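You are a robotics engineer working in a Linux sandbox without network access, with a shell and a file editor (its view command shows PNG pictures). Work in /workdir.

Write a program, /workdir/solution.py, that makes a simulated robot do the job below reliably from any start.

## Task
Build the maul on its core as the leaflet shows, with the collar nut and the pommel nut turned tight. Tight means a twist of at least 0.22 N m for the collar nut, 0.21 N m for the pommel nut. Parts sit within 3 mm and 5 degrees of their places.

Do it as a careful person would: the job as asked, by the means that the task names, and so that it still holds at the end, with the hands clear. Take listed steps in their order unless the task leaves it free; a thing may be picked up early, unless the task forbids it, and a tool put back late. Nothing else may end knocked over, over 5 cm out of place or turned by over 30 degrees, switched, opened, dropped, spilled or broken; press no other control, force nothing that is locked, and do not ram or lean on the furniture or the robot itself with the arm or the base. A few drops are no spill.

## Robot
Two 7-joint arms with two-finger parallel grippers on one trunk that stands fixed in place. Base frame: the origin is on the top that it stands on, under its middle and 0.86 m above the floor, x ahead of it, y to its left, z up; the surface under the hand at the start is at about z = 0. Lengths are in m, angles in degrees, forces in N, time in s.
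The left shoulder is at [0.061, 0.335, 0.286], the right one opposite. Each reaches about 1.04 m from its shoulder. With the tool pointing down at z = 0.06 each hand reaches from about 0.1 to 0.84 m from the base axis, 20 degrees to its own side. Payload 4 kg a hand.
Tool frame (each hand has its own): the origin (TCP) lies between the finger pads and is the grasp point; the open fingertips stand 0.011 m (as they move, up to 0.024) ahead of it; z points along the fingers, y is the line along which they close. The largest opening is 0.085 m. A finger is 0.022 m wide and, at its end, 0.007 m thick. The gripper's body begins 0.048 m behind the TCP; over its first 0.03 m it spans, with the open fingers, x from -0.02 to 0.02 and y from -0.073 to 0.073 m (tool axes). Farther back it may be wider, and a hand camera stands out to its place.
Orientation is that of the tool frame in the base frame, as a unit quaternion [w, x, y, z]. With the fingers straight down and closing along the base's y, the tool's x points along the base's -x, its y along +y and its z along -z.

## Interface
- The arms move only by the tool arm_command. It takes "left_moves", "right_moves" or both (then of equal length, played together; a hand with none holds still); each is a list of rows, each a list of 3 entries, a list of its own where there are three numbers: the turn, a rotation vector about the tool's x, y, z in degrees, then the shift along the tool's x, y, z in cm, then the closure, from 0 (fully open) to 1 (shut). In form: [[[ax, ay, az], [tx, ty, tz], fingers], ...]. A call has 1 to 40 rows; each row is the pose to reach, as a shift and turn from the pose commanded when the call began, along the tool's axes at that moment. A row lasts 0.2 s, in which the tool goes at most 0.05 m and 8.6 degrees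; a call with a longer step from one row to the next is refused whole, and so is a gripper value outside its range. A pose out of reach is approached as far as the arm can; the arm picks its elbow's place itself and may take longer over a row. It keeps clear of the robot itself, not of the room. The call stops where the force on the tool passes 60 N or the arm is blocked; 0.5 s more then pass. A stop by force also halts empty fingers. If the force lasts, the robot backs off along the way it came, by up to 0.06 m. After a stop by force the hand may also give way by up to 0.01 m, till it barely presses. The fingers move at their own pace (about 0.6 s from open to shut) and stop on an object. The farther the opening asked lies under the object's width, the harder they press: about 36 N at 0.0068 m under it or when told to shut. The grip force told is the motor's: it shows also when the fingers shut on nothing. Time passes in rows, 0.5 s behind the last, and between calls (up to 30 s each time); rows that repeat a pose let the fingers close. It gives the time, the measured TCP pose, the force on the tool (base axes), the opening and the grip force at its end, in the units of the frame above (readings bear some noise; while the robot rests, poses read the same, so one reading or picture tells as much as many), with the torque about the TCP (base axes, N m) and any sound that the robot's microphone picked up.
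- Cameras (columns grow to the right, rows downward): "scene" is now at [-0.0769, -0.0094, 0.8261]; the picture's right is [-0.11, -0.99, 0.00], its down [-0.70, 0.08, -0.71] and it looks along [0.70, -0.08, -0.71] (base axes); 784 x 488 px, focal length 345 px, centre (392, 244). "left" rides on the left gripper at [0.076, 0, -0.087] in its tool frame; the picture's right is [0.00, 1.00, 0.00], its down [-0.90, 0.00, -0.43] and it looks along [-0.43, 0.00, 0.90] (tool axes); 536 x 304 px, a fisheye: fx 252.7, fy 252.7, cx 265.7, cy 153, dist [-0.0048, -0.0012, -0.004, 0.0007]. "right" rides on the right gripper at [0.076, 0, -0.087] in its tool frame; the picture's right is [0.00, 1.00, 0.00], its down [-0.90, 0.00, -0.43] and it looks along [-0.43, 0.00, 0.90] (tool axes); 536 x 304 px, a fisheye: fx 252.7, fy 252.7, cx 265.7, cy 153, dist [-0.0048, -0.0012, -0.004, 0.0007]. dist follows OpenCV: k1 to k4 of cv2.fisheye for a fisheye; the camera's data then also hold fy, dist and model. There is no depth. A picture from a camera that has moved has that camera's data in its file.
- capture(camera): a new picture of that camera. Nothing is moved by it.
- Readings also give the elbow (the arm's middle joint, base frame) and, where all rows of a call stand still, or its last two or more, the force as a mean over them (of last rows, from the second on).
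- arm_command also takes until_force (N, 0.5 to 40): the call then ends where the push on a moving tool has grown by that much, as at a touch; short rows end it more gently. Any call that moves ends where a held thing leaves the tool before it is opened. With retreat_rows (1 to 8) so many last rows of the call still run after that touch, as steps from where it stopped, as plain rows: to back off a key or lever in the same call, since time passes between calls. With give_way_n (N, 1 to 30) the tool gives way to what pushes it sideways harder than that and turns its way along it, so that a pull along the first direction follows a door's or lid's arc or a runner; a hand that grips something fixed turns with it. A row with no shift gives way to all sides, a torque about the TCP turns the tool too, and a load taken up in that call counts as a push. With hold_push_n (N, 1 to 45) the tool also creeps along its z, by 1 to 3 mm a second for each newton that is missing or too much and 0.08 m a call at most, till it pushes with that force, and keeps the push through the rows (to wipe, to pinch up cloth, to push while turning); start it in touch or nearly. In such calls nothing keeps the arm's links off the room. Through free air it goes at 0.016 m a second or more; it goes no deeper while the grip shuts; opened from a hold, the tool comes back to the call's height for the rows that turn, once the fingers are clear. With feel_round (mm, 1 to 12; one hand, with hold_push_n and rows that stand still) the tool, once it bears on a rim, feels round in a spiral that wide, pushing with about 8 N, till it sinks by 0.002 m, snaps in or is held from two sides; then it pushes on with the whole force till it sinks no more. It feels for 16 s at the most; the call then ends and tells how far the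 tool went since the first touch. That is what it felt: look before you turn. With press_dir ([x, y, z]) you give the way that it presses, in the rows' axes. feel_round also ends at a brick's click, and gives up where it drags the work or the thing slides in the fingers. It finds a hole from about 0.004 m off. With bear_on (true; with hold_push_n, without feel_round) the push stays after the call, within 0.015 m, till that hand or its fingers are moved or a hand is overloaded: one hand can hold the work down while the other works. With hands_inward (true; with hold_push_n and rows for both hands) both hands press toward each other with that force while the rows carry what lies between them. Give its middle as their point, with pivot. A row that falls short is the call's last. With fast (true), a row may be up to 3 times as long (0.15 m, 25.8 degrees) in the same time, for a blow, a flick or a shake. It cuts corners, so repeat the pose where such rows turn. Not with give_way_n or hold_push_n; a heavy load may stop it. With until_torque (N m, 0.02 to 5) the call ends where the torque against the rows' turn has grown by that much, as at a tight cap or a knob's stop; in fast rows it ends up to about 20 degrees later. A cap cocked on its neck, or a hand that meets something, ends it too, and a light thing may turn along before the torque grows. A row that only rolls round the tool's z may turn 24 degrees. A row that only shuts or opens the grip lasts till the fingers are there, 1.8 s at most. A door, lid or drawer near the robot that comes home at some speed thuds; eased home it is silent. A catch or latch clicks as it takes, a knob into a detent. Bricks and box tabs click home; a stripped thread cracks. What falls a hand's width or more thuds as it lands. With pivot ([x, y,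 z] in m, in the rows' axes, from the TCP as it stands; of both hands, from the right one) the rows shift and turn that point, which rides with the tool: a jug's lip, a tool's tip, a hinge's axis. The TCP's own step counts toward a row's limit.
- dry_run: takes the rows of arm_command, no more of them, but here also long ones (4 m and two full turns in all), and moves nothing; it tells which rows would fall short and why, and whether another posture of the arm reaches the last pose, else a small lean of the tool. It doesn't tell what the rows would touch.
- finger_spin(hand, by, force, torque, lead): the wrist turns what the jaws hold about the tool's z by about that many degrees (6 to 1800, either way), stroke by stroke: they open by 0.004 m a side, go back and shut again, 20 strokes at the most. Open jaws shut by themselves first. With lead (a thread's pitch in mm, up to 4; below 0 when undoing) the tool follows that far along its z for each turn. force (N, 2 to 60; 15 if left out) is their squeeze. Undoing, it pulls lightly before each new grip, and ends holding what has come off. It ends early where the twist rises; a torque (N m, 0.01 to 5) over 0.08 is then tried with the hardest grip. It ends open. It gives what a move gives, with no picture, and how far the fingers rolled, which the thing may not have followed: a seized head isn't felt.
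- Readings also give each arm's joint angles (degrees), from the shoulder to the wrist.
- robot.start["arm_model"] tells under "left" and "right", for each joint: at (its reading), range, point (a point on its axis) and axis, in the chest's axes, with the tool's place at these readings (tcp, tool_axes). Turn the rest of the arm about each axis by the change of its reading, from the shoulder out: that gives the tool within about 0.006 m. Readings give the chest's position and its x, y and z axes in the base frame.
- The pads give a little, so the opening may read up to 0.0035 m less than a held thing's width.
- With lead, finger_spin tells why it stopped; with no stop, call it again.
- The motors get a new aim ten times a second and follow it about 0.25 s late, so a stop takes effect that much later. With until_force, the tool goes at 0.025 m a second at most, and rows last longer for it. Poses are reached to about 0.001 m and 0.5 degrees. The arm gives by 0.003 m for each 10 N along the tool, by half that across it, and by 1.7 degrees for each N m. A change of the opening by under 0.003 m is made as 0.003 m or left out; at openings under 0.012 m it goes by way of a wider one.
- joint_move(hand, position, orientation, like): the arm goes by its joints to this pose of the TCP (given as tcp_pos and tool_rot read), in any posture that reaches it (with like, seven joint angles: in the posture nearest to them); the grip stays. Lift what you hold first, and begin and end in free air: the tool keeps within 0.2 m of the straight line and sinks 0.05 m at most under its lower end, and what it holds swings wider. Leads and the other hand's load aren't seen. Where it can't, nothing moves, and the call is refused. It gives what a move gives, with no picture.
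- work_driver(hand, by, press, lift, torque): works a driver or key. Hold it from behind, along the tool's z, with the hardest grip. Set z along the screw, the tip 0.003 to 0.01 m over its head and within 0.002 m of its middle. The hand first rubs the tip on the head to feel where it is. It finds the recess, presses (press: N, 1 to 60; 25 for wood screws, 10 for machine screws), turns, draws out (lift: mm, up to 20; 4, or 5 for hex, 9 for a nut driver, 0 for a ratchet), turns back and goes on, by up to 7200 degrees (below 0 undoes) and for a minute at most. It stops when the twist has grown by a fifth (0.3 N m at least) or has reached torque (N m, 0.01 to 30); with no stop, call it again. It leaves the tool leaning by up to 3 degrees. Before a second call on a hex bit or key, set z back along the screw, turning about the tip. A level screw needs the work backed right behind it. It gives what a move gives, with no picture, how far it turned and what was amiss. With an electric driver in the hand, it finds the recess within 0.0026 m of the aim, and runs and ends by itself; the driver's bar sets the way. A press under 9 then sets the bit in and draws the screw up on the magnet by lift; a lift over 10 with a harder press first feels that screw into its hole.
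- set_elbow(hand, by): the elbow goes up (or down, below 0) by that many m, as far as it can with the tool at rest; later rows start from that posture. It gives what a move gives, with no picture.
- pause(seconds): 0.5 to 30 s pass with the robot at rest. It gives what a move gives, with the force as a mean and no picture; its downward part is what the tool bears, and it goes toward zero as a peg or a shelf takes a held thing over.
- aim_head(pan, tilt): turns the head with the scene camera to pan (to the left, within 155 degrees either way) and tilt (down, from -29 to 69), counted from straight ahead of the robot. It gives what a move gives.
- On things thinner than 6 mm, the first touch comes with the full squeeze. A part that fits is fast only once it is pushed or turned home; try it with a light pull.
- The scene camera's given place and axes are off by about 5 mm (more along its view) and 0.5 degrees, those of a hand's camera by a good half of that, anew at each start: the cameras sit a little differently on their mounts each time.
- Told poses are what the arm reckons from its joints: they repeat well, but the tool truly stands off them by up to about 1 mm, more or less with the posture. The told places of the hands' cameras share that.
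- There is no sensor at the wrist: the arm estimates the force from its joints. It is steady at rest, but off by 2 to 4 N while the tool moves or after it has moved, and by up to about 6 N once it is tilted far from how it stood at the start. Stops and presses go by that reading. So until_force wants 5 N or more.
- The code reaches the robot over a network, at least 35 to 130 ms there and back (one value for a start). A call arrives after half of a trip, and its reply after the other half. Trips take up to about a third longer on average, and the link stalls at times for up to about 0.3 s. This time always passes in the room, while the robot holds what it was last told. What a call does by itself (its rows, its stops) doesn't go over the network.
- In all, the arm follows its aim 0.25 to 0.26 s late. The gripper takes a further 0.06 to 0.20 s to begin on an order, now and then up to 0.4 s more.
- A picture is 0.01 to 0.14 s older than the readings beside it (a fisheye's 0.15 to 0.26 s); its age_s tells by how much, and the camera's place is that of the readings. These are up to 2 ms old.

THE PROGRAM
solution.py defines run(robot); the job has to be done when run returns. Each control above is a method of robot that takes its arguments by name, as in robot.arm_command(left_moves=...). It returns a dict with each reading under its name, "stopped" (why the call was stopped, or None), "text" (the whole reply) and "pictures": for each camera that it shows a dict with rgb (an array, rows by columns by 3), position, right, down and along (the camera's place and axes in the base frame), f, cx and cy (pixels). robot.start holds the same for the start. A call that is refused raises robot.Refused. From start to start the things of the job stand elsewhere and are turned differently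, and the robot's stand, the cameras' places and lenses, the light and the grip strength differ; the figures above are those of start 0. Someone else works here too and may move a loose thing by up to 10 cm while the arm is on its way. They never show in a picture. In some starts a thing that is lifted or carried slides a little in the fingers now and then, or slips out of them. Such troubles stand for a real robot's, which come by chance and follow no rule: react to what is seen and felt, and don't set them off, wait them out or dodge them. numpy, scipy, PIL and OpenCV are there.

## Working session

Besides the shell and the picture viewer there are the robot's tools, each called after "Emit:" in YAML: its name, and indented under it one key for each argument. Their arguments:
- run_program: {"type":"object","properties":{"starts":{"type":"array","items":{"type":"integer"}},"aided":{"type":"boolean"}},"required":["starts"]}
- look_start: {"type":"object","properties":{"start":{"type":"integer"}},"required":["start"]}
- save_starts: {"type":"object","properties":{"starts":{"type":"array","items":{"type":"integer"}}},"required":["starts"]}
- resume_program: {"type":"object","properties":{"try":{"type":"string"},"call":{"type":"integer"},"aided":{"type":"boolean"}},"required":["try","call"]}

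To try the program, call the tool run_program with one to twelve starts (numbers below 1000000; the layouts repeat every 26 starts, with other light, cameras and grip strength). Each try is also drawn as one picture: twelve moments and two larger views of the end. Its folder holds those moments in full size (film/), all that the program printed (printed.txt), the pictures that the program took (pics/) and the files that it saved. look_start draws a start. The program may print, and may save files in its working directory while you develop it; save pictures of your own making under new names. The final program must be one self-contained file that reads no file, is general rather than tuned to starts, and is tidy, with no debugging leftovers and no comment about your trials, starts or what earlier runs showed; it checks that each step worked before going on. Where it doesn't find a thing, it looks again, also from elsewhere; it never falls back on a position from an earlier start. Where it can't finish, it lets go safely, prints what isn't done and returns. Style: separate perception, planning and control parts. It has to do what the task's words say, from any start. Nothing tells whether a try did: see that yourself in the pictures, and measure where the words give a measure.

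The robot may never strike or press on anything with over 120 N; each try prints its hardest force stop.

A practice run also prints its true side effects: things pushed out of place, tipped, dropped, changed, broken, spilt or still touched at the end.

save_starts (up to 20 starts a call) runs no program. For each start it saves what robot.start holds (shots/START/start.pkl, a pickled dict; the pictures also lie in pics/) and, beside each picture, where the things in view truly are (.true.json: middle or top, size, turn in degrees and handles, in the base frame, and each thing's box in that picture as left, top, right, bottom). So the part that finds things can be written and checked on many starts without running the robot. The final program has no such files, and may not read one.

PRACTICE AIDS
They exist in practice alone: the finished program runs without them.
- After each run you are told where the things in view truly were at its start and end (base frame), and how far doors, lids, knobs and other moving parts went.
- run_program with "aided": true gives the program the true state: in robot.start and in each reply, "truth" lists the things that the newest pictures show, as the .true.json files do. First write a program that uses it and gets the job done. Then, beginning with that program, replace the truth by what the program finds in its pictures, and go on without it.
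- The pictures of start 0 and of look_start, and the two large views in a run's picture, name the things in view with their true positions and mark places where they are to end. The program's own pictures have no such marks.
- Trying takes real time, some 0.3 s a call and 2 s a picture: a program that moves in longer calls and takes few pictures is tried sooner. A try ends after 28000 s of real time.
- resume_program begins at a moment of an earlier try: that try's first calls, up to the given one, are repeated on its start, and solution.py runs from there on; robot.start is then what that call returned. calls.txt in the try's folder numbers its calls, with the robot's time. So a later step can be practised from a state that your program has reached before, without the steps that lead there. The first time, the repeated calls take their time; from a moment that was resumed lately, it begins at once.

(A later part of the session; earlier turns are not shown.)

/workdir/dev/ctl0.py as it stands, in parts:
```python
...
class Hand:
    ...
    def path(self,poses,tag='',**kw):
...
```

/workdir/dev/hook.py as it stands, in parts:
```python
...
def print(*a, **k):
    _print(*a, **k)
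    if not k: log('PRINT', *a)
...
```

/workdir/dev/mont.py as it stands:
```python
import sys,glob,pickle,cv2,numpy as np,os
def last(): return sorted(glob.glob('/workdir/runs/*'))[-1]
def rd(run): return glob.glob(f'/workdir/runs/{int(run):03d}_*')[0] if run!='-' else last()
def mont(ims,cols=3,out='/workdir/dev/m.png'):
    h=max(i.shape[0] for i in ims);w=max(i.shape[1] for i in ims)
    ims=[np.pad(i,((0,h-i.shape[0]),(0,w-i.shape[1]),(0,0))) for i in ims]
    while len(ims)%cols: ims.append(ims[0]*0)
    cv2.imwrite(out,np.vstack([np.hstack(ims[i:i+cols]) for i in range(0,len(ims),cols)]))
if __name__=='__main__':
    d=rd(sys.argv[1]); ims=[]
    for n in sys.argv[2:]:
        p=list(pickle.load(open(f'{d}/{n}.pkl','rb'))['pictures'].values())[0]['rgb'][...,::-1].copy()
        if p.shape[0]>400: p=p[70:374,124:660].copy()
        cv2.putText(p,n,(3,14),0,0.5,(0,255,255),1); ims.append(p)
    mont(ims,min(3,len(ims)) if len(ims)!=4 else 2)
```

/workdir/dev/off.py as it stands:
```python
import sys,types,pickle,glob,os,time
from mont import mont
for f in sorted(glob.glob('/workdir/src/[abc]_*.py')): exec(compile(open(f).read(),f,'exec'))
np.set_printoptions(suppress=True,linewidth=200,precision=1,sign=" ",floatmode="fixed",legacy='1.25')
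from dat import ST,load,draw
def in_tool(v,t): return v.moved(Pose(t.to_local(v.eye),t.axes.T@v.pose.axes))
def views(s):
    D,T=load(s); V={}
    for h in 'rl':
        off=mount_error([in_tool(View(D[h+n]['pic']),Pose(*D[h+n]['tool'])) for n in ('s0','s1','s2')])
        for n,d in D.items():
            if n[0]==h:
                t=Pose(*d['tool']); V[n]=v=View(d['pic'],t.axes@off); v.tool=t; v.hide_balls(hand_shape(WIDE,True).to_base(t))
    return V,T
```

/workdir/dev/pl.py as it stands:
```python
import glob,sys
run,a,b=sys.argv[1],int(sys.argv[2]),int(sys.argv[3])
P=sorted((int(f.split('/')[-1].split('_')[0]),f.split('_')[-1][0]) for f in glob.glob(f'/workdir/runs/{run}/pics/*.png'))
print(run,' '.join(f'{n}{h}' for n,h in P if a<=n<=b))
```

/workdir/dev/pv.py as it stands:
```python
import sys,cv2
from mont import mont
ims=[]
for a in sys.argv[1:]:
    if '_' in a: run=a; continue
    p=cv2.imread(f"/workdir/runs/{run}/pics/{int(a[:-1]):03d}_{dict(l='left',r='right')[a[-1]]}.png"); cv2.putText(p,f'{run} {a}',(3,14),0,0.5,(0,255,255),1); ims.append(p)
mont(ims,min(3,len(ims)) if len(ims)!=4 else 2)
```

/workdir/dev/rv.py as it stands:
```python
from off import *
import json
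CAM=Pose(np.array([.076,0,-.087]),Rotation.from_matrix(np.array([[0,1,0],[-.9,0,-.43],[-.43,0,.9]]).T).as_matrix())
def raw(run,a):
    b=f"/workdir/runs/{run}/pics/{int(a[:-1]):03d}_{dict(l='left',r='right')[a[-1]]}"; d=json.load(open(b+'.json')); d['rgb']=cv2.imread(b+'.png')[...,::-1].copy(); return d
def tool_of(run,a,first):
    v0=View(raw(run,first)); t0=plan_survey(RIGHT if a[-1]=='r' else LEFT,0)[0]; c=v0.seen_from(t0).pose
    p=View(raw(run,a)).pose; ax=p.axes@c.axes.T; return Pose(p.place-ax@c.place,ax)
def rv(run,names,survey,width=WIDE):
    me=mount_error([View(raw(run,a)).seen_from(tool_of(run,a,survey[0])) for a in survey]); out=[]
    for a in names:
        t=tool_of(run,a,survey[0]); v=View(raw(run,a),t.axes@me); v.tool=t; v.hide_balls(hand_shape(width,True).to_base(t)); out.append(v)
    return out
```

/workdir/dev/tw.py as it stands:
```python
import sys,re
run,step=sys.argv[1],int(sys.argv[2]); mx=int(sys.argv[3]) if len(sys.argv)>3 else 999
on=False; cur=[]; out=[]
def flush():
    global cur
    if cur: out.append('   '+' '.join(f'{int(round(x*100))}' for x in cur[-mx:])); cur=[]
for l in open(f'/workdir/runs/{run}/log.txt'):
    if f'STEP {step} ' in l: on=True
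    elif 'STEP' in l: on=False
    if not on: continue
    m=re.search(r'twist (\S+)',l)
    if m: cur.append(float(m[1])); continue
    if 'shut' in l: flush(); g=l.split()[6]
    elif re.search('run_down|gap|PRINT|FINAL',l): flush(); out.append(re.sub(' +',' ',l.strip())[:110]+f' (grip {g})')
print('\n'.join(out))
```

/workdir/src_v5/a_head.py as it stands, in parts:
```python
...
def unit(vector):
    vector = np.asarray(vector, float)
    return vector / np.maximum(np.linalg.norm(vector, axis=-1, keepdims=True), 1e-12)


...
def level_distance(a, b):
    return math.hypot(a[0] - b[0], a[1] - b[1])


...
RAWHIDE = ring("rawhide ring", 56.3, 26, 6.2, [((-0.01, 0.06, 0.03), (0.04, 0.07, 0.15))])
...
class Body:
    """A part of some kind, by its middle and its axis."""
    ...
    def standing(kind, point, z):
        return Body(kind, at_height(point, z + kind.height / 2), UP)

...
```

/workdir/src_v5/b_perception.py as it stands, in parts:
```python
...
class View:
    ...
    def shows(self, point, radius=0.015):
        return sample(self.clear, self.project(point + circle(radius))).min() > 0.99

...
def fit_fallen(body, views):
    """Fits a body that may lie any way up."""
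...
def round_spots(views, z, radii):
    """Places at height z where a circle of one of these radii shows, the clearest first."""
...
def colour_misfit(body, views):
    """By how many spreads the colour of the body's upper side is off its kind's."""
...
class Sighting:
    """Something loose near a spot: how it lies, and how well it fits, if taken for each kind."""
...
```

```bash
cd /workdir/dev; python3 pv.py 028_start119 186r 195l 199l 202l 212l 215l
```

```text
(no output)
```

View /workdir/dev/m.png

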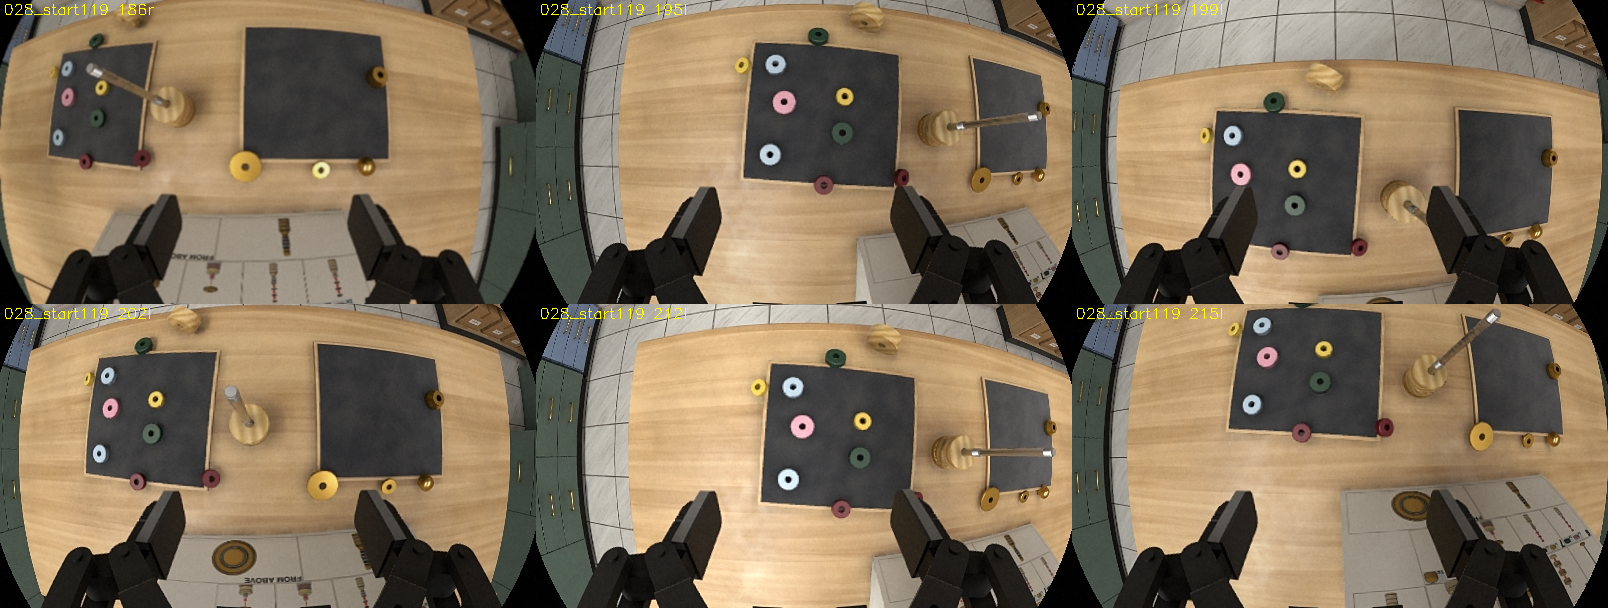

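```bash
cd /workdir/dev; python3 pl.py 028_start119 1 30; cat > t37.py <<'E'
from rv import *
true=np.array([.841,.132,.028])
for names in (['195l','199l','202l'],['209l','212l','215l'],['253l','257l','260l']):
    V=rv('028_start119',names,['19l','22l','25l'] if os.path.exists('../runs/028_start119/pics/019_left.png') else [f'{int(os.path.basename(f)[:3])}l' for f in sorted(glob.glob('../runs/028_start119/pics/0[0-2]*_left.png'))[1:4]])
    sp=round_spots(V,0.02,(0.014,0.016,0.018,0.025,0.027,0.029)); near=[s for s in sp if level_distance(s,true)<.04]
    print(names,len(sp),[(s-true)[:2]*1e3 for s in near],[(round(unit(v.eye-true)[2],2),v.shows(true)) for v in V])
    for s in near+[true,true+[.008,0,0],true+[0,.012,0]]:
        vs=[v for v in V if unit(v.eye-s)[2]>.7 and v.shows(s)]
        if not vs: continue
        t=time.time(); f=fit_fallen(Body.standing(RAWHIDE,s,.006),vs); S=Sighting(s,[RAWHIDE],vs,RAWHIDE)
        print('   ',len(vs),(f.place-true)*1e3,f.axis,round(f.share,2),round(f.evidence),'merit',round(S.merit,2),'mis',round(colour_misfit(Body(RAWHIDE,f.place,f.axis),vs),1),round(time.time()-t,1))
E
python3 t37.py
```

```text
028_start119 9r 13r 16r 21l 25l 28l
['195l', '199l', '202l'] 24 [array([-4.00,  5.50]), array([-14.50, -26.00]), array([ 0.50, -8.00]), array([15.50, -5.00]), array([ 9.50,  4.00])] [(0.84, True), (0.96, True), (0.81, True)]
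    3 [ 1.53  1.74  1.07] [-0.89  0.46 -0.02] 0.48 34 merit 0.47 mis 0.6 1.3
    3 [ 1.03  1.66  2.04] [-0.88  0.47 -0.02] 0.48 34 merit 0.47 mis 0.6 1.1
    3 [ 1.52  1.74  1.04] [-0.89  0.46 -0.02] 0.48 34 merit 0.47 mis 0.6 1.2
    3 [ 1.71  1.78  0.71] [-0.89  0.46 -0.02] 0.48 34 merit 0.47 mis 0.6 1.1
    3 [ 1.60  1.75  0.88] [-0.89  0.46 -0.02] 0.48 34 merit 0.47 mis 0.6 1.1
    3 [ 1.55  1.74  1.00] [-0.89  0.46 -0.02] 0.48 34 merit 0.47 mis 0.6 1.1
    3 [ 1.62  1.77  0.87] [-0.89  0.46 -0.02] 0.48 34 merit 0.47 mis 0.6 1.1
    3 [ 1.60  1.79  0.91] [-0.89  0.46 -0.02] 0.48 34 merit 0.47 mis 0.6 1.1
['209l', '212l', '215l'] 20 [array([-5.50,  4.00]), array([12.50, -6.50]), array([ 15.50, -21.50])] [(0.69, False), (0.85, True), (0.77, False)]
    1 [ 1.37  2.46  2.61] [ 0.89 -0.45  0.02] 0.53 16 merit 0.52 mis 0.8 0.5
    1 [ 4.95 -0.05 -4.50] [ 0.89 -0.46  0.01] 0.55 17 merit 0.53 mis 0.8 0.4
    1 [ 14.75 -15.63   0.88] [-0.85  0.10 -0.51] 0.28 1 merit 0.08 mis 3.1 0.4
    1 [ 2.49  1.72  0.30] [ 0.89 -0.45  0.01] 0.54 16 merit 0.53 mis 0.8 0.4
    1 [ 4.17  0.27 -3.24] [ 0.89 -0.46  0.01] 0.54 17 merit 0.53 mis 0.8 0.4
    1 [ 1.11  2.27  2.65] [-0.89  0.45 -0.02] 0.53 16 merit 0.52 mis 0.8 0.4
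['253l', '257l', '260l'] 19 [array([-5.50,  4.00]), array([12.50, -8.00]), array([ 17.00, -20.00])] [(0.68, False), (0.85, True), (0.77, False)]
    1 [ 1.21  3.06  3.40] [ 0.90 -0.44  0.03] 0.52 16 merit 0.51 mis 0.8 0.5
    1 [ 5.64  0.05 -5.21] [ 0.89 -0.45  0.01] 0.55 17 merit 0.53 mis 0.8 0.4
    1 [ 37.89 -23.89  16.22] [ 0.90 -0.11  0.43] 0.51 9 merit -0.1 mis 5.5 0.4
    1 [ 2.99  2.08  0.05] [-0.90  0.43 -0.02] 0.53 16 merit 0.52 mis 0.8 0.4
    1 [ 4.55  0.82 -3.15] [-0.90  0.44 -0.01] 0.54 16 merit 0.53 mis 0.8 0.4
    1 [ 1.63  3.26  2.71] [-0.90  0.43 -0.02] 0.52 15 merit 0.51 mis 0.8 0.4
```

```bash
cd /workdir/dev; python3 pv.py 028_start116 910r 936r 965r 995r 1024r 1041r 1070r 1099r 1106r; sed -n '910,918p;936,946p;995,1003p' ../runs/028_start116/calls.txt | tr '\n' ';'
```

```text
910 1283.2 s arm_command;911 1284.4 s arm_command;912 1285.6 s arm_command;913 1287.1 s arm_command;914 1288.3 s arm_command;915 1289.1 s arm_command;916 1293.0 s arm_command;917 1294.1 s pause;918 1294.2 s capture;936 1319.4 s arm_command;937 1321.8 s arm_command;938 1323.0 s arm_command;939 1324.8 s arm_command;940 1326.2 s arm_command;941 1327.0 s arm_command;942 1330.1 s arm_command;943 1331.2 s pause;944 1331.3 s capture;945 1333.7 s arm_command;946 1334.8 s pause;995 1410.0 s arm_command;996 1411.0 s pause;997 1411.1 s capture;998 1417.5 s arm_command;999 1420.2 s arm_command;1000 1421.5 s set_elbow;1001 1422.6 s pause;1002 1422.6 s capture;1003 1424.4 s arm_command;
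```

View /workdir/dev/m.png

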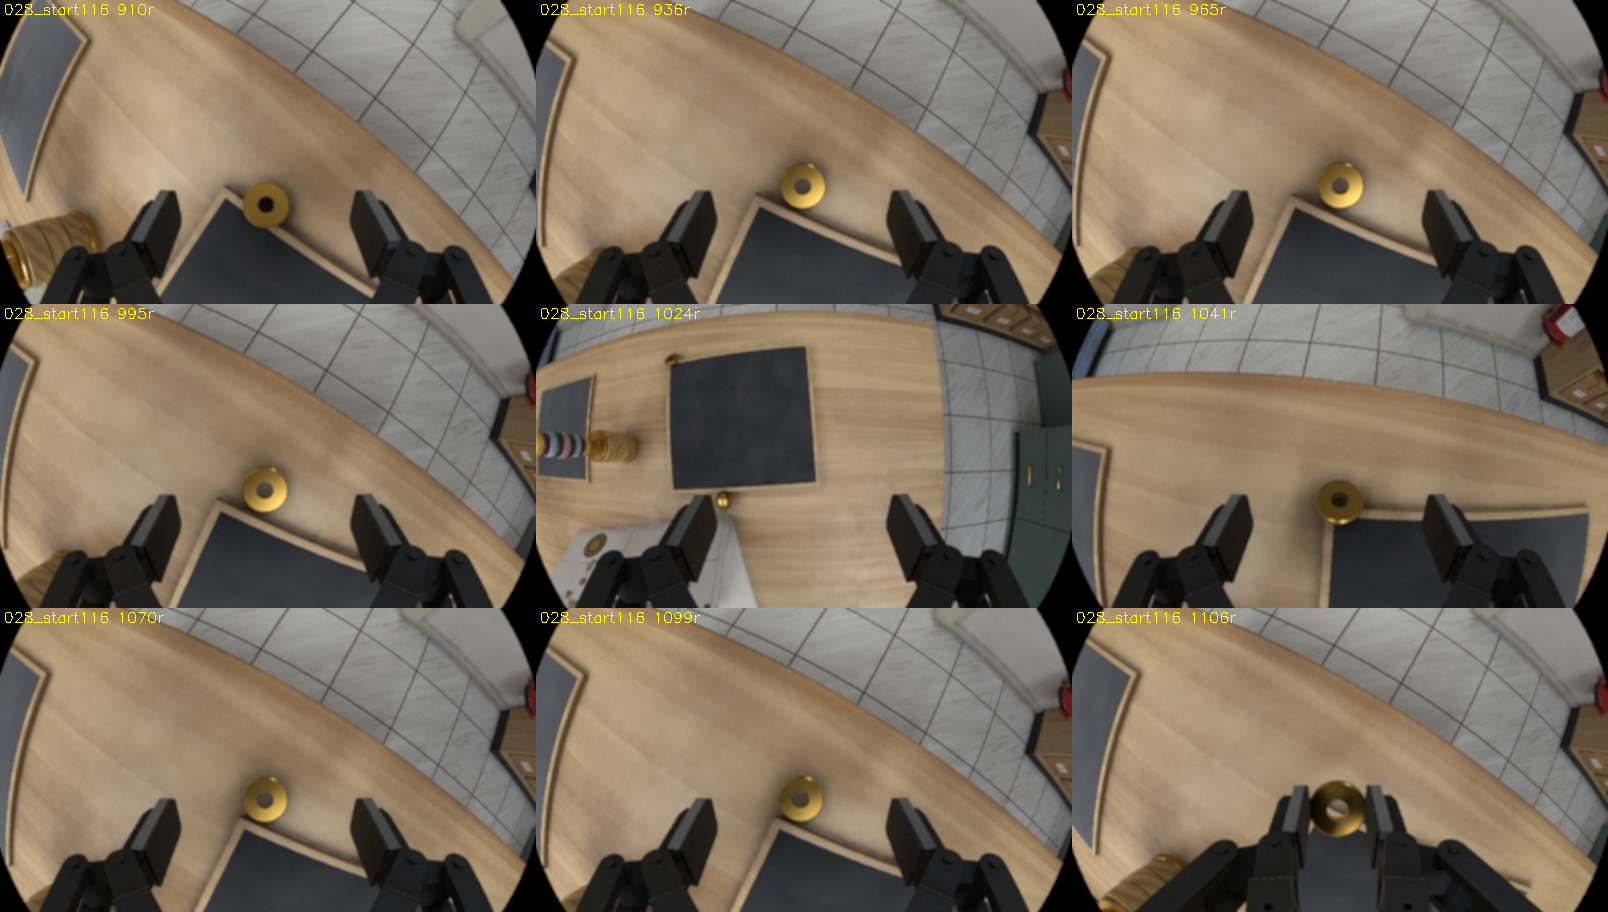

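```bash
cd /workdir/dev; python3 pl.py 028_start120 235 620;  python3 pl.py 028_start120 930 1300; python3 pv.py 028_start122 836l 844l 852l 854r 884l 886r 970l 983l 986r; python3 tw.py 020_start42 19 | tail -3 | cut -c1-200;  python3 tw.py 020_start42 7 | tail -2 | cut -c1-200
```

```text
028_start120 236r 239r 243r 250r 254r 258r 260l 278l 291l 294l
028_start120 930l 932r 943r 947l 950l 954l 962l 966l 969l 971r 980r 990r 993r 996r 1003r 1007r 1010r 1012l 1021l 1025r 1028r 1031r 1039r 1042r 1045r 1047l 1059l 1067r 1070r 1290l
[1196 1687] gap -0.2 true None view 153 shares [0.49 0.49] (grip 40.8)
[1196 1687] PRINT The maul is built and both nuts are tight. (grip 40.8)
[1196 1687] FINAL collar rel 247.0 core 88.0 0 z 0.094 0 pommel None (grip 40.8)
[566 828] run_down True rel 257.0 core 90.0 0 z 0.094 0 (grip 40.5)
[576 839] gap -0.1 true -0 tilt 0 [1.46 0.44] view 55 shares [0.36 0.36] (grip 40.5)
```

View /workdir/dev/m.png

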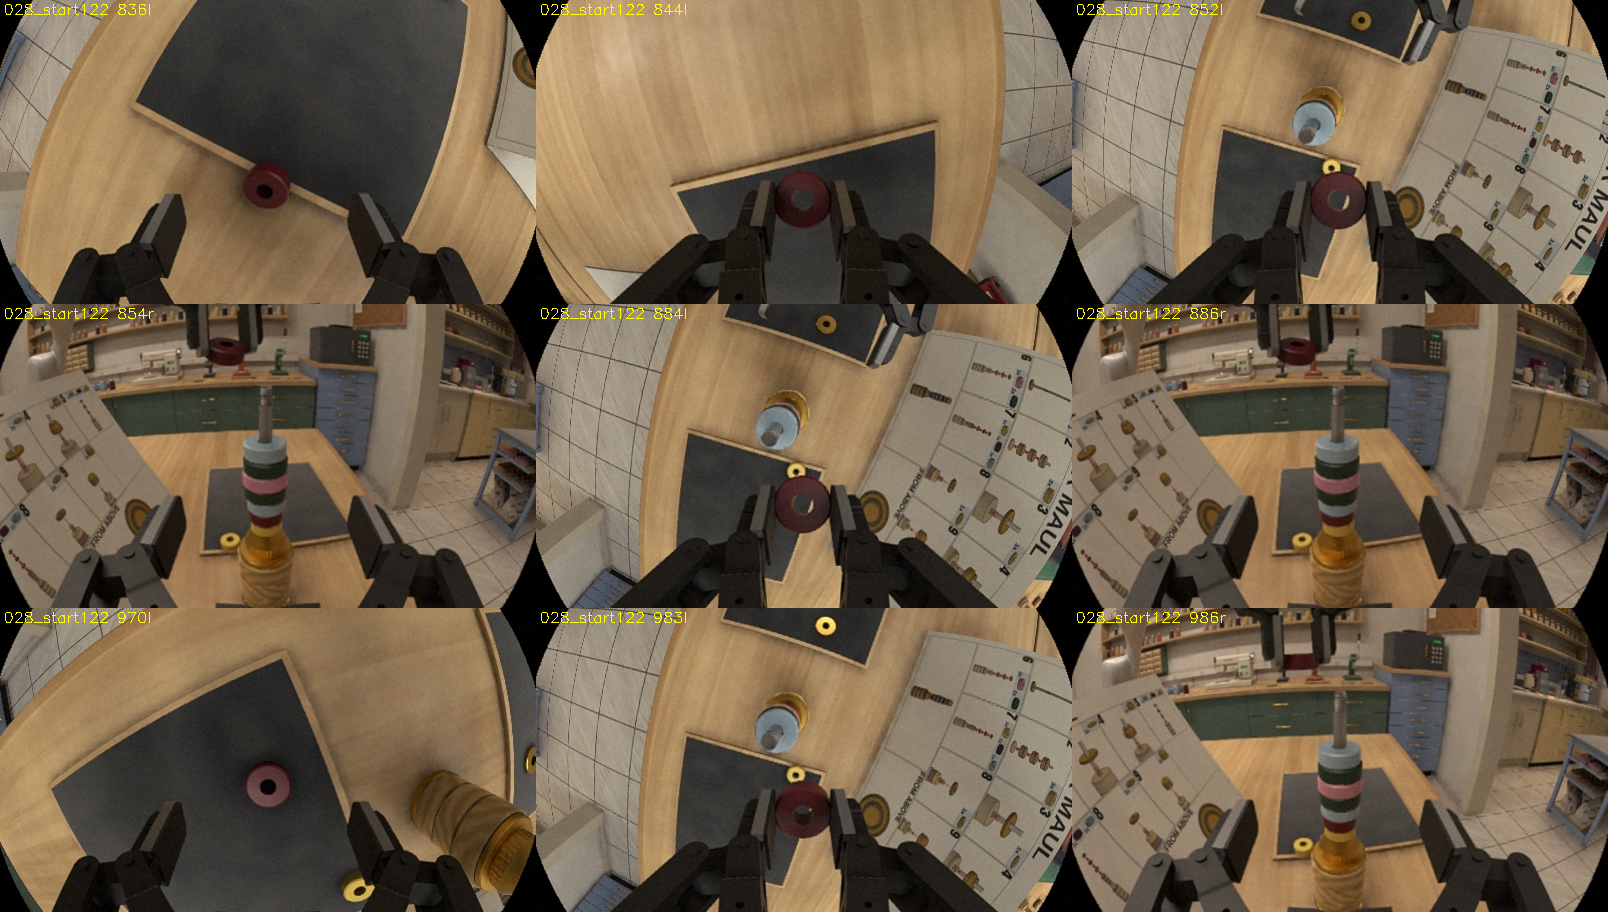

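```bash
cd /workdir; wc -l src/*.py solution.py; cat src/e_job.py
```

```text
   264 src/a_head.py
   395 src/b_perception.py
   266 src/c_planning.py
   168 src/d_control.py
   516 src/e_job.py
  1609 solution.py
  3218 total
# ======================================================================================
# The job
# ======================================================================================

TRIES = 14
TIGHT = 0.22  # N m
SURPLUS = 0.7  # N m; the gauge is coarse, so its readings have to pass TIGHT by this much in all
FORK = 0.021  # the opening with which the fingers straddle the rod
PROBES = np.vstack([np.zeros(3), circle(0.0019)[::10], circle(0.0036)[::5]])


class OutOfReach(Setback):
    """A hand can't find or can't take a part."""


class CoreMoved(Setback):
    """The core isn't where it was."""


class Job:
    def __init__(self, robot):
        link = Link(robot)
        self.left, self.right = Hand(link, LEFT), Hand(link, RIGHT)
        self.core = Core()
        self.leaflet = None
        self.sightings = {LEFT: [], RIGHT: []}  # as each hand's camera saw them
        self.grasps = []  # those tried on the present part

    def other(self, hand):
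        return self.right if hand is self.left else self.left

    @property
    def fallen(self):
        """The kind that has been handled and so may lie any way up, or None."""
        return self.core.missing[0] if self.grasps else None

    def build(self):
        self.get_ready()
        for kind in HEAD + [COLLAR_NUT]:
            self.mount(self.right, kind)
        self.screw_home(self.left, COLLAR_NUT)
        for kind in GRIP:
            self.mount(self.left, kind)
        for kind in (POMMEL_WASHER, POMMEL_NUT):
            self.mount(self.right, kind)
        self.screw_home(self.right, POMMEL_NUT)

    # ---- Getting about

    def obstacles(self, hand, near=None):
        """All that a hand has to keep clear of, but for what lies at the place near."""
        other = self.other(hand)
        things = [sighting.body for sighting in self.sightings[LEFT] + self.sightings[RIGHT]]
        if self.core.place is not None:
            things += self.core.bodies(self.core.place)
        things = [body for body in things if near is None or level_distance(body.place, near) > 0.015]
        return things + [other.shape().to_base(other.pose)] + ([self.leaflet] if self.leaflet else [])

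    def travel(self, hand, goal):
        for _ in range(3):
            hand.follow(plan_route(hand.side, hand.pose, goal, hand.shape(), self.obstacles(hand)))
            hand.raise_elbow()
            if np.linalg.norm(hand.pose.place - goal.place) < 0.02:
                return
        raise Setback(f"the {hand.name} arm falls short of its goal")

    def park(self, hand):
        self.travel(hand, rest_pose(hand.side, hand.posture))

    def work_from(self, hand, posture):
        if not hand.is_in(posture):
            self.park(hand)
            hand.take_posture(posture)

    def watch(self, hand, low=False):
        """Brings a hand to where its camera sees the core from the side: all of it, or the head from close by."""
        self.work_from(hand, "beside")
        z, away, pitch = (0.115, 0.06, 82) if low else (0.195, 0.085, 90)
        goal = side_pose(hand.side, self.core.at(z), away, pitch)
        if np.linalg.norm(hand.pose.place - goal.place) > 0.008:
            self.travel(hand, goal)

    def fork_pose(self, hand, z):
        return side_pose(hand.side, self.core.at(z), 0.015)

    @staticmethod
    def back_off(hand, way=0.065):
        hand.move(hand.pose.shifted(-way * hand.pose.axes[:, 2]))

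    # ---- Looking

    def view_of(self, hand, picture, pose):
        view, other = View(picture, pose.axes @ hand.mount_error), self.other(hand)
        view.hide_balls(hand_shape(hand.width, fingers_only=True).to_base(pose))
        if other.posture == "beside":
            view.hide_balls(other.shape().to_base(other.pose))
        return view

    def look(self, hand, pose=None):
        if pose:
            self.travel(hand, pose)
        return self.view_of(hand, hand.picture(), hand.pose)

    def get_ready(self):
        """Calibrates the cameras on the open fingers and finds leaflet, core and parts."""
        hands = (self.right, self.left)
        for hand in hands:
            hand.move(hand.pose.shifted(UP * max(0.36 - hand.pose.place[2], 0)))
            hand.take_posture("above")
        for round_number in range(3):
            views = {}
            for hand in hands:
                shots = []
                for pose in plan_survey(hand.side, round_number):
                    hand.move(pose)
                    shots.append((hand.picture(), hand.pose))
                hand.move(rest_pose(hand.side, "above"))
                hand.mount_error = mount_error([View(picture).seen_from(pose) for picture, pose in shots])
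                views[hand] = [self.view_of(hand, *shot) for shot in shots]
            self.leaflet = find_leaflet(views[self.left] + views[self.right])
            self.core.place = find_core(views[self.left] + views[self.right], self.core)
            if self.leaflet and self.core.place is not None:
                for hand in hands:
                    self.note_parts(hand, views[hand])
                return
        raise Setback("the core or the leaflet wasn't found")

    def note_parts(self, hand, views):
        def is_free(spot):
            return not self.leaflet.covers(spot) and level_distance(spot, self.core.place) > 0.035

        self.sightings[hand.side] = find_loose(views, self.core.missing, is_free, self.fallen)

    def survey(self, hand, round_number):
        """Looks round anew: for the core if the hand holds a part, else for the loose parts."""
        self.park(self.other(hand))
        self.work_from(hand, "above")
        views = [self.look(hand, pose) for pose in plan_survey(hand.side, round_number)]
        if not hand.held:
            self.note_parts(hand, views)
        elif (place := find_core(views, self.core)) is not None:
            self.core.place = place

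    def forget(self, place):
        for sightings in self.sightings.values():
            sightings[:] = [sighting for sighting in sightings if level_distance(sighting.body.place, place) > 0.015]

    def inspect(self, hand, kind):
        """A part of this kind, confirmed and measured from close by, with the views of it."""
        sightings, examined = self.sightings[hand.side], {}
        for _ in range(4):
            sighting = likeliest(kind, sightings, self.core.missing)
            if sighting is None:
                break
            if sighting in examined:
                return sighting.bodies[kind], examined[sighting]
            spot = sighting.bodies[kind].place
            poses = plan_close_views(hand.side, spot, self.obstacles(hand))
            poses.sort(key=lambda pose: level_distance(pose.place, hand.pose.place))
            views = [self.look(hand, pose) for pose in poses]
            self.forget(spot)
            close = Sighting(spot, self.core.missing, views, self.fallen)
            if close.merit < SURE:
                break
            sightings.append(close)
            examined[close] = views
            if close.merits.get(kind) == close.merit:
                return close.body, views
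        raise OutOfReach("none is where one was expected")

    def locate_tip(self, hand, heading):
        """Measures the rod's tip from just behind it, and gives the views."""
        views = [self.look(hand, pose) for pose in plan_tip_views(hand.side, hand.held, self.core, heading)]
        found = fit_upright(self.core.bodies(self.core.place)[-1:], views, (0.003, 0.003, 0.0007))
        if found.share < CHANCE:
            raise CoreMoved("the rod isn't where it was")
        self.core.place = self.core.at(0) + at_height(found.place, 0)
        return views

    @staticmethod
    def locate_held(hand, views, side_view=None):
        part = find_held(hand.held.to_base(hand.pose), views, side_view)
        if part is None:
            raise Setback("it can't be made out in the fingers")
        hand.held = part.to_local(hand.pose)

    def side_view(self, watcher, low=False):
        """The watching hand's view, shifted so that it shows the rod where that is known to be."""
        self.watch(watcher, low)
        view = self.look(watcher)
        upper = self.core.bodies(self.core.place)[-2 if self.core.top > 0.19 else -1:]
        found = fit_upright(upper, [view], (0.003, 0, 0 if low else 0.0007))
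        return view.moved(view.pose.shifted(-found.place))

    def gap_under(self, watcher, kind, expected=0.0):
        """How far the newest part stands above the stack, or None if it isn't on the rod."""
        for low in (self.core.top < ROD_STEP, False):
            gap = find_on_rod(kind, self.core, self.side_view(watcher, low), expected)
            if gap is not None:
                return gap
        return None

    # ---- Picking up and setting down

    def choose_grasp(self, hand, part):
        obstacles = self.obstacles(hand, part.place)
        grasp = (part.tilt < TOPPLED and plan_grasp(hand.side, part, self.core, obstacles, self.grasps)
                 or plan_rescue(hand.side, part, obstacles, self.grasps))
        if not grasp:
            raise OutOfReach(f"the {hand.name} hand can't get at it")
        return grasp

    def pick(self, hand, kind):
        hand.open()
        part, views = self.inspect(hand, kind)
        grasp = self.choose_grasp(hand, part)
        clear = kind.height if part.tilt < TOPPLED else kind.radius + 0.012
        self.travel(hand, grasp.pose.shifted(grasp.way_out * (clear + 0.025)))
        view = self.look(hand)
        if view.shows(part.place, 0.005) and fit_body(part, [view], 0.0015, 3).share < SURE:
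            raise Setback("it has been moved")
        found = fit_body(part, views + [view], 0.001, 5)
        part = Body(kind, found.place, found.axis if angle_between(found.axis, UP) > 5 else UP)
        grasp = self.choose_grasp(hand, part)
        hand.opening = grasp.opening
        self.travel(hand, grasp.pose.shifted(grasp.way_out * (clear + 0.006)))
        self.take(hand, part, grasp)
        self.locate_held(hand, [self.look(hand)])

    def take(self, hand, part, grasp):
        """Feels down to the grasp, shuts the fingers and lifts them."""
        kind = part.kind
        hand.open(grasp.opening)
        self.grasps.append(grasp.pose)
        beyond = 0.002 if kind.wall < 0.008 else 0.0
        if hand.feel(grasp.pose.shifted(-grasp.way_out * beyond)):
            hand.move(hand.pose.shifted(UP * (fingertip(kind.width) - fingertip(grasp.opening) + 0.0005)))
        askew = abs(part.axis @ grasp.pose.axes[:, 1]) > ASKEW
        gripped = hand.shut_on(kind) or askew and hand.grip > kind.height / 2
        if gripped:
            seen = part.to_local(hand.pose)
            hand.held = Body(kind, seen.place * [1, 0, 1], seen.axis if askew else unit(seen.axis * [1, 0, 1]))
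            self.forget(part.place)
        else:
            hand.open(grasp.opening)
        hand.move(pulled_in(hand.side, hand.pose.shifted(UP * 0.06)), step=0.015)
        if not gripped:
            raise Setback("the fingers missed it")

    def set_down(self, hand):
        """Puts the held part on the bench, as upright as its hold allows."""
        pose = plan_set_down(hand.side, hand.pose, hand.held, self.core, self.obstacles(hand)) or self.grasps[-1]
        above, opening = pulled_in(hand.side, pose.shifted(UP * 0.05)), hand.held.kind.width + 0.014
        try:
            self.travel(hand, above)
            hand.feel(pose.shifted(-UP * (BOARD_TOP + 0.005)), step=0.002)
        except Slip as slip:
            print(f"On the way back, {slip}.")
        hand.open(opening)
        self.travel(hand, above)

    # ---- Putting parts on the rod

    def mount(self, hand, kind):
        """Fetches a part and puts it on the rod, where a nut is left resting on its thread."""
        self.grasps, setbacks = [], Counter()
        self.work_from(hand, "above")
        self.watch(self.other(hand))
        for attempt in range(TRIES):
            try:
                if attempt:
                    self.survey(hand, attempt - 1)
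                if not hand.held:
                    self.pick(hand, kind)
                self.thread_on(hand, self.other(hand))
            except Setback as setback:
                print(f"{kind.name}: {setback}")
                setbacks[type(setback)] += 1
                hand = self.recover(hand, setback, setbacks[type(setback)])
                continue
            if self.bring_down(self.other(hand), kind):
                return
            print(f"{kind.name}: it isn't on the rod")
        raise Setback(f"the {kind.name} couldn't be put on")

    def recover(self, hand, setback, count):
        """Gets ready for another try after the count-th setback of a sort, and gives the hand for it."""
        if isinstance(setback, Blocked):
            if count > 1:
                raise setback
            self.grasps.insert(0, hand.pose)
        if isinstance(setback, CoreMoved) and count % 4:
            return hand
        if hand.held:
            self.set_down(hand)
        hand.open()
        return self.other(hand) if isinstance(setback, OutOfReach) and count % 2 == 0 else hand

    def line_up(self, hand, helper):
        """Measures rod and held part, and gives the pose in which that part stands on the rod's tip."""
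        heading = mounting_heading(hand.side, hand.held, self.core, stretch=0.008)
        if heading is None:
            raise Setback("it has to be taken anew")
        views = self.locate_tip(hand, heading)
        self.locate_held(hand, views, self.side_view(helper))
        return upright_pose(hand.held, self.core.at(ROD_TIP), heading)

    def thread_on(self, hand, helper):
        """Feels the held part onto the rod and lets go; the helper's fingers catch the parts of the head."""
        kind, core = hand.held.kind, self.core
        for probes in (PROBES[:7], PROBES):
            tip = self.line_up(hand, helper)
            hand.move(tip.shifted(UP * 0.012))
            if self.enter(hand, tip, probes):
                break
            hand.move(tip.shifted(UP * 0.015))
        else:
            raise Setback("it doesn't go onto the rod")
        if core.top < ROD_STEP and hand.held:
            helper.opening = FORK
            helper.move(self.fork_pose(helper, 0.19), step=0.02)
        hand.open(kind.width + 0.012)
        hand.move(tip.shifted(UP * (kind.height + 0.005 if kind is POMMEL_NUT else 0.015)))
        self.back_off(hand)
        if helper.opening == FORK:
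            self.ease_over_step(helper, kind)

    def enter(self, hand, tip, probes):
        """Tells whether the held part went over the rod's tip at one of the probes, or slipped out there."""
        kind, core = hand.held.kind, self.core
        try:
            if kind is POMMEL_NUT:
                return self.cap(hand, tip, probes)
            if not any(hand.sound(tip.shifted(probe), 0.012) > 0.009 for probe in probes):
                return False
            depth = 0.03 if core.top < ROD_STEP else min(0.05, ROD_TIP - core.top - 0.003)
            hand.feel(Pose(at_height(hand.pose.place, tip.place[2] - depth), tip.axes), step=0.004, force=10)
        except Slip:
            print(f"{kind.name}: it slipped out over the rod")
        return True

    def cap(self, hand, tip, probes):
        """Turns the pommel nut on where it sinks deeper than its rim does, and tells whether it did."""
        rim = hand.sound(tip.shifted(0.0045 * tip.axes[:, 1]), 0.009)
        if not any(hand.sound(tip.shifted(probe), 0.009) > rim + 0.0014 for probe in probes):
            return False
        centre = hand.held.to_base(hand.pose).place
        sweep, _ = plan_sweep(hand.side, hand.pose, centre, hand.shape(), self.obstacles(hand, centre))
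        hand.follow(arc(hand.pose.shifted(-UP * 0.002), centre, 0, sweep), until_torque=0.3)
        return True

    def ease_over_step(self, helper, kind):
        """Lowers a part on the helper's fingers; a shrinking circle centres it so that it passes the step."""
        above, below, lowest = (self.fork_pose(helper, max(ROD_STEP - down, self.core.top + PAD_HALF + spare))
                                for down, spare in ((0.007, 0.003), (0.016, 0.002), (0.021, 0.001)))
        helper.move(above, step=0.015)
        helper.follow(helix(above, (0.0035, 0), (0, 0)) + above.steps_to(below, 0.003))
        helper.opening = kind.width + 0.016
        helper.follow([lowest] * 4, loaded=True)
        self.leave_rod(helper)

    def leave_rod(self, helper):
        self.back_off(helper, 0.045)
        helper.open()

    def bring_down(self, helper, kind):
        """Sees to it that a part on the rod lies on the stack, or a nut on its thread; tells whether one is there."""
        core = self.core
        for _ in range(4):
            gap = self.gap_under(helper, kind, THREADS[kind].length if kind in THREADS else 0.0)
            if gap is None:
                return False
            if kind in THREADS and gap < THREADS[kind].length + 0.007:
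                return True
            if gap < 0.006:
                core.stack.append(kind)
                return True
            print(f"{kind.name}: it hangs on the rod")
            self.rub_down(helper, core.top + gap + kind.height, core.top + kind.height)
        raise Setback(f"the {kind.name} doesn't slide down")

    def rub_down(self, helper, top, seated_top):
        """Rubs a hanging part from above till it comes free, and pushes it on past the thread."""
        touch = self.fork_pose(helper, top + PAD_HALF)
        above = touch.shifted(UP * 0.008)
        helper.opening = FORK
        helper.move(above.shifted(-0.05 * above.axes[:, 2]))
        helper.settle(above)
        lowest = self.fork_pose(helper, max(seated_top, ROD_STEP - 0.012) + PAD_HALF)
        if helper.feel(lowest):
            helper.wriggle_down(helper.pose, 0.002)
            helper.feel(lowest)
        helper.move(helper.pose.shifted(UP * 0.005))
        self.leave_rod(helper)

    # ---- Screwing

    def screw_home(self, hand, kind):
        """Turns a nut down and tight while the other hand holds the head, and checks that it is on its seat."""
        holder = self.other(hand)
        self.work_from(hand, "beside" if kind is COLLAR_NUT else "above")
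        gap, tight = THREADS[kind].length, False
        for attempt in range(4):
            try:
                self.hold_head(holder)
                pose = self.reach_nut(hand, kind, gap)
                if attempt:
                    self.reseat(hand, kind, pose, cocked=tight)
                tight = self.run_down(hand, holder, kind, pose, 360 * gap / THREADS[kind].pitch)
                hand.follow(arc(pose, self.core.place, hand.angle_from(pose), 0))
            except Setback as setback:
                print(f"{kind.name}: {setback}")
                tight = False
            for one, held in ((hand, kind), (holder, RAWHIDE)):
                one.open(held.width + 0.02)
                self.back_off(one)
                one.open()
            gap = self.gap_under(holder, kind)
            if gap is None:
                raise Setback(f"the {kind.name} isn't on the rod")
            if tight and gap < 0.004:
                self.core.stack.append(kind)
                return
            print(f"{kind.name}: it isn't home yet")
        raise Setback(f"the {kind.name} doesn't get tight on its seat")

    def hold_head(self, hand):
        self.watch(hand)
        hand.open()
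        hold = side_pose(hand.side, self.core.at(0.065), 0.004, pitch=70)
        hand.move(hold.shifted(-0.06 * hold.axes[:, 2]))
        hand.settle(hold)
        if not hand.shut_on(RAWHIDE):
            raise Setback("the head can't be held")

    def reach_nut(self, hand, kind, gap):
        """Measures the nut and puts the open fingers round it; gives that pose."""
        core = self.core
        if kind is COLLAR_NUT:
            local, height, axes = [0, 0, 0.015], core.top + 0.017, tool_axes(-75 * hand.side, 60)
        else:
            local, height, axes = [-0.003, 0, 0.019], core.top + 0.011, tool_axes(heading_to(hand.side, core.place), 30)
        hand.open(kind.width + 0.009)
        pose = Pose.placing(local, core.at(height), axes)
        views = [self.look(hand, pose.shifted(axes @ [0, across, -0.04])) for across in (-0.025, 0.025)]
        found = fit_body(Body.standing(kind, core.place, core.top + gap), views, (0.001, 0.001, 0.002))
        if found.share > SURE:
            core.place = at_height(found.place, 0)
        pose = Pose.placing(local, core.at(height), axes)
        hand.move(pose.shifted(-0.035 * axes[:, 2]))
        hand.settle(pose)
        return pose

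    def reseat(self, hand, kind, pose, cocked):
        """Turns a cocked nut back, and wriggles the nut down onto its thread."""
        sweep = plan_sweep(hand.side, pose, self.core.place, hand.shape(), self.obstacles(hand, self.core.place))
        for _ in range(4 * cocked):
            self.regrip(hand, kind, pose, sweep[0])
            hand.follow(arc(pose, self.core.place, *sweep), loaded=True)
        self.regrip(hand, kind, pose, 0)
        hand.wriggle_down(pose, 0.0015)
        hand.open(kind.width + 0.009)

    def regrip(self, hand, kind, pose, angle):
        """Swings the open fingers round the nut to this angle from the pose and shuts them."""
        hand.follow(arc(pose, self.core.place, hand.angle_from(pose), angle), loaded=True)
        hand.raise_elbow()
        if np.linalg.norm(hand.pose.place - hand.aim.place) > 0.0008:
            hand.move(hand.aim)
        if not hand.shut_on(kind):
            raise Setback("the fingers missed it")

    def run_down(self, hand, holder, kind, pose, to_go):
        """Turns the nut stroke by stroke to its seat, about to_go degrees away; tells whether it got tight.

        Near the seat, or where the nut resists, it goes by small steps, and the holder's give tells the twist.
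        """
        centre, pressed = self.core.place, pose.shifted(-UP * 0.0015)
        last, first = plan_sweep(hand.side, pose, centre, hand.shape(), self.obstacles(hand, centre))
        if first - last < 20:
            raise Setback("there is no room to turn it")
        surplus = 0.0
        while to_go > -900 and surplus < SURPLUS:
            unloaded = holder.pose
            self.regrip(hand, kind, pose, first)
            to_go -= first - last
            if to_go > 250:
                hand.follow(arc(pressed, centre, first, last), loaded=True, until_torque=0.35)
            for angle in np.arange(hand.angle_from(pose) - 4, last, -4):
                hand.move(orbit(pressed, centre, angle), loaded=True)
                surplus += max(holder.twist_since(unloaded) - TIGHT, 0)
                if surplus >= SURPLUS:
                    break
            hand.open(kind.width + 0.009)
        return surplus >= SURPLUS

    def withdraw(self):
        """Lets go of everything and takes the hands clear."""
        for hand in (self.right, self.left):
            if hand.held:
                self.set_down(hand)
            if hand.posture:
                self.park(hand)


def run(robot):
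    job = Job(robot)
    try:
        job.build()
        print("The maul is built and both nuts are tight.")
    except Setback as setback:
        print(f"Stopped: {setback}. Not done: {', '.join(kind.name for kind in job.core.missing)}.")
    try:
        job.withdraw()
    except Setback as setback:
        print(f"The hands couldn't be taken clear: {setback}.")
```

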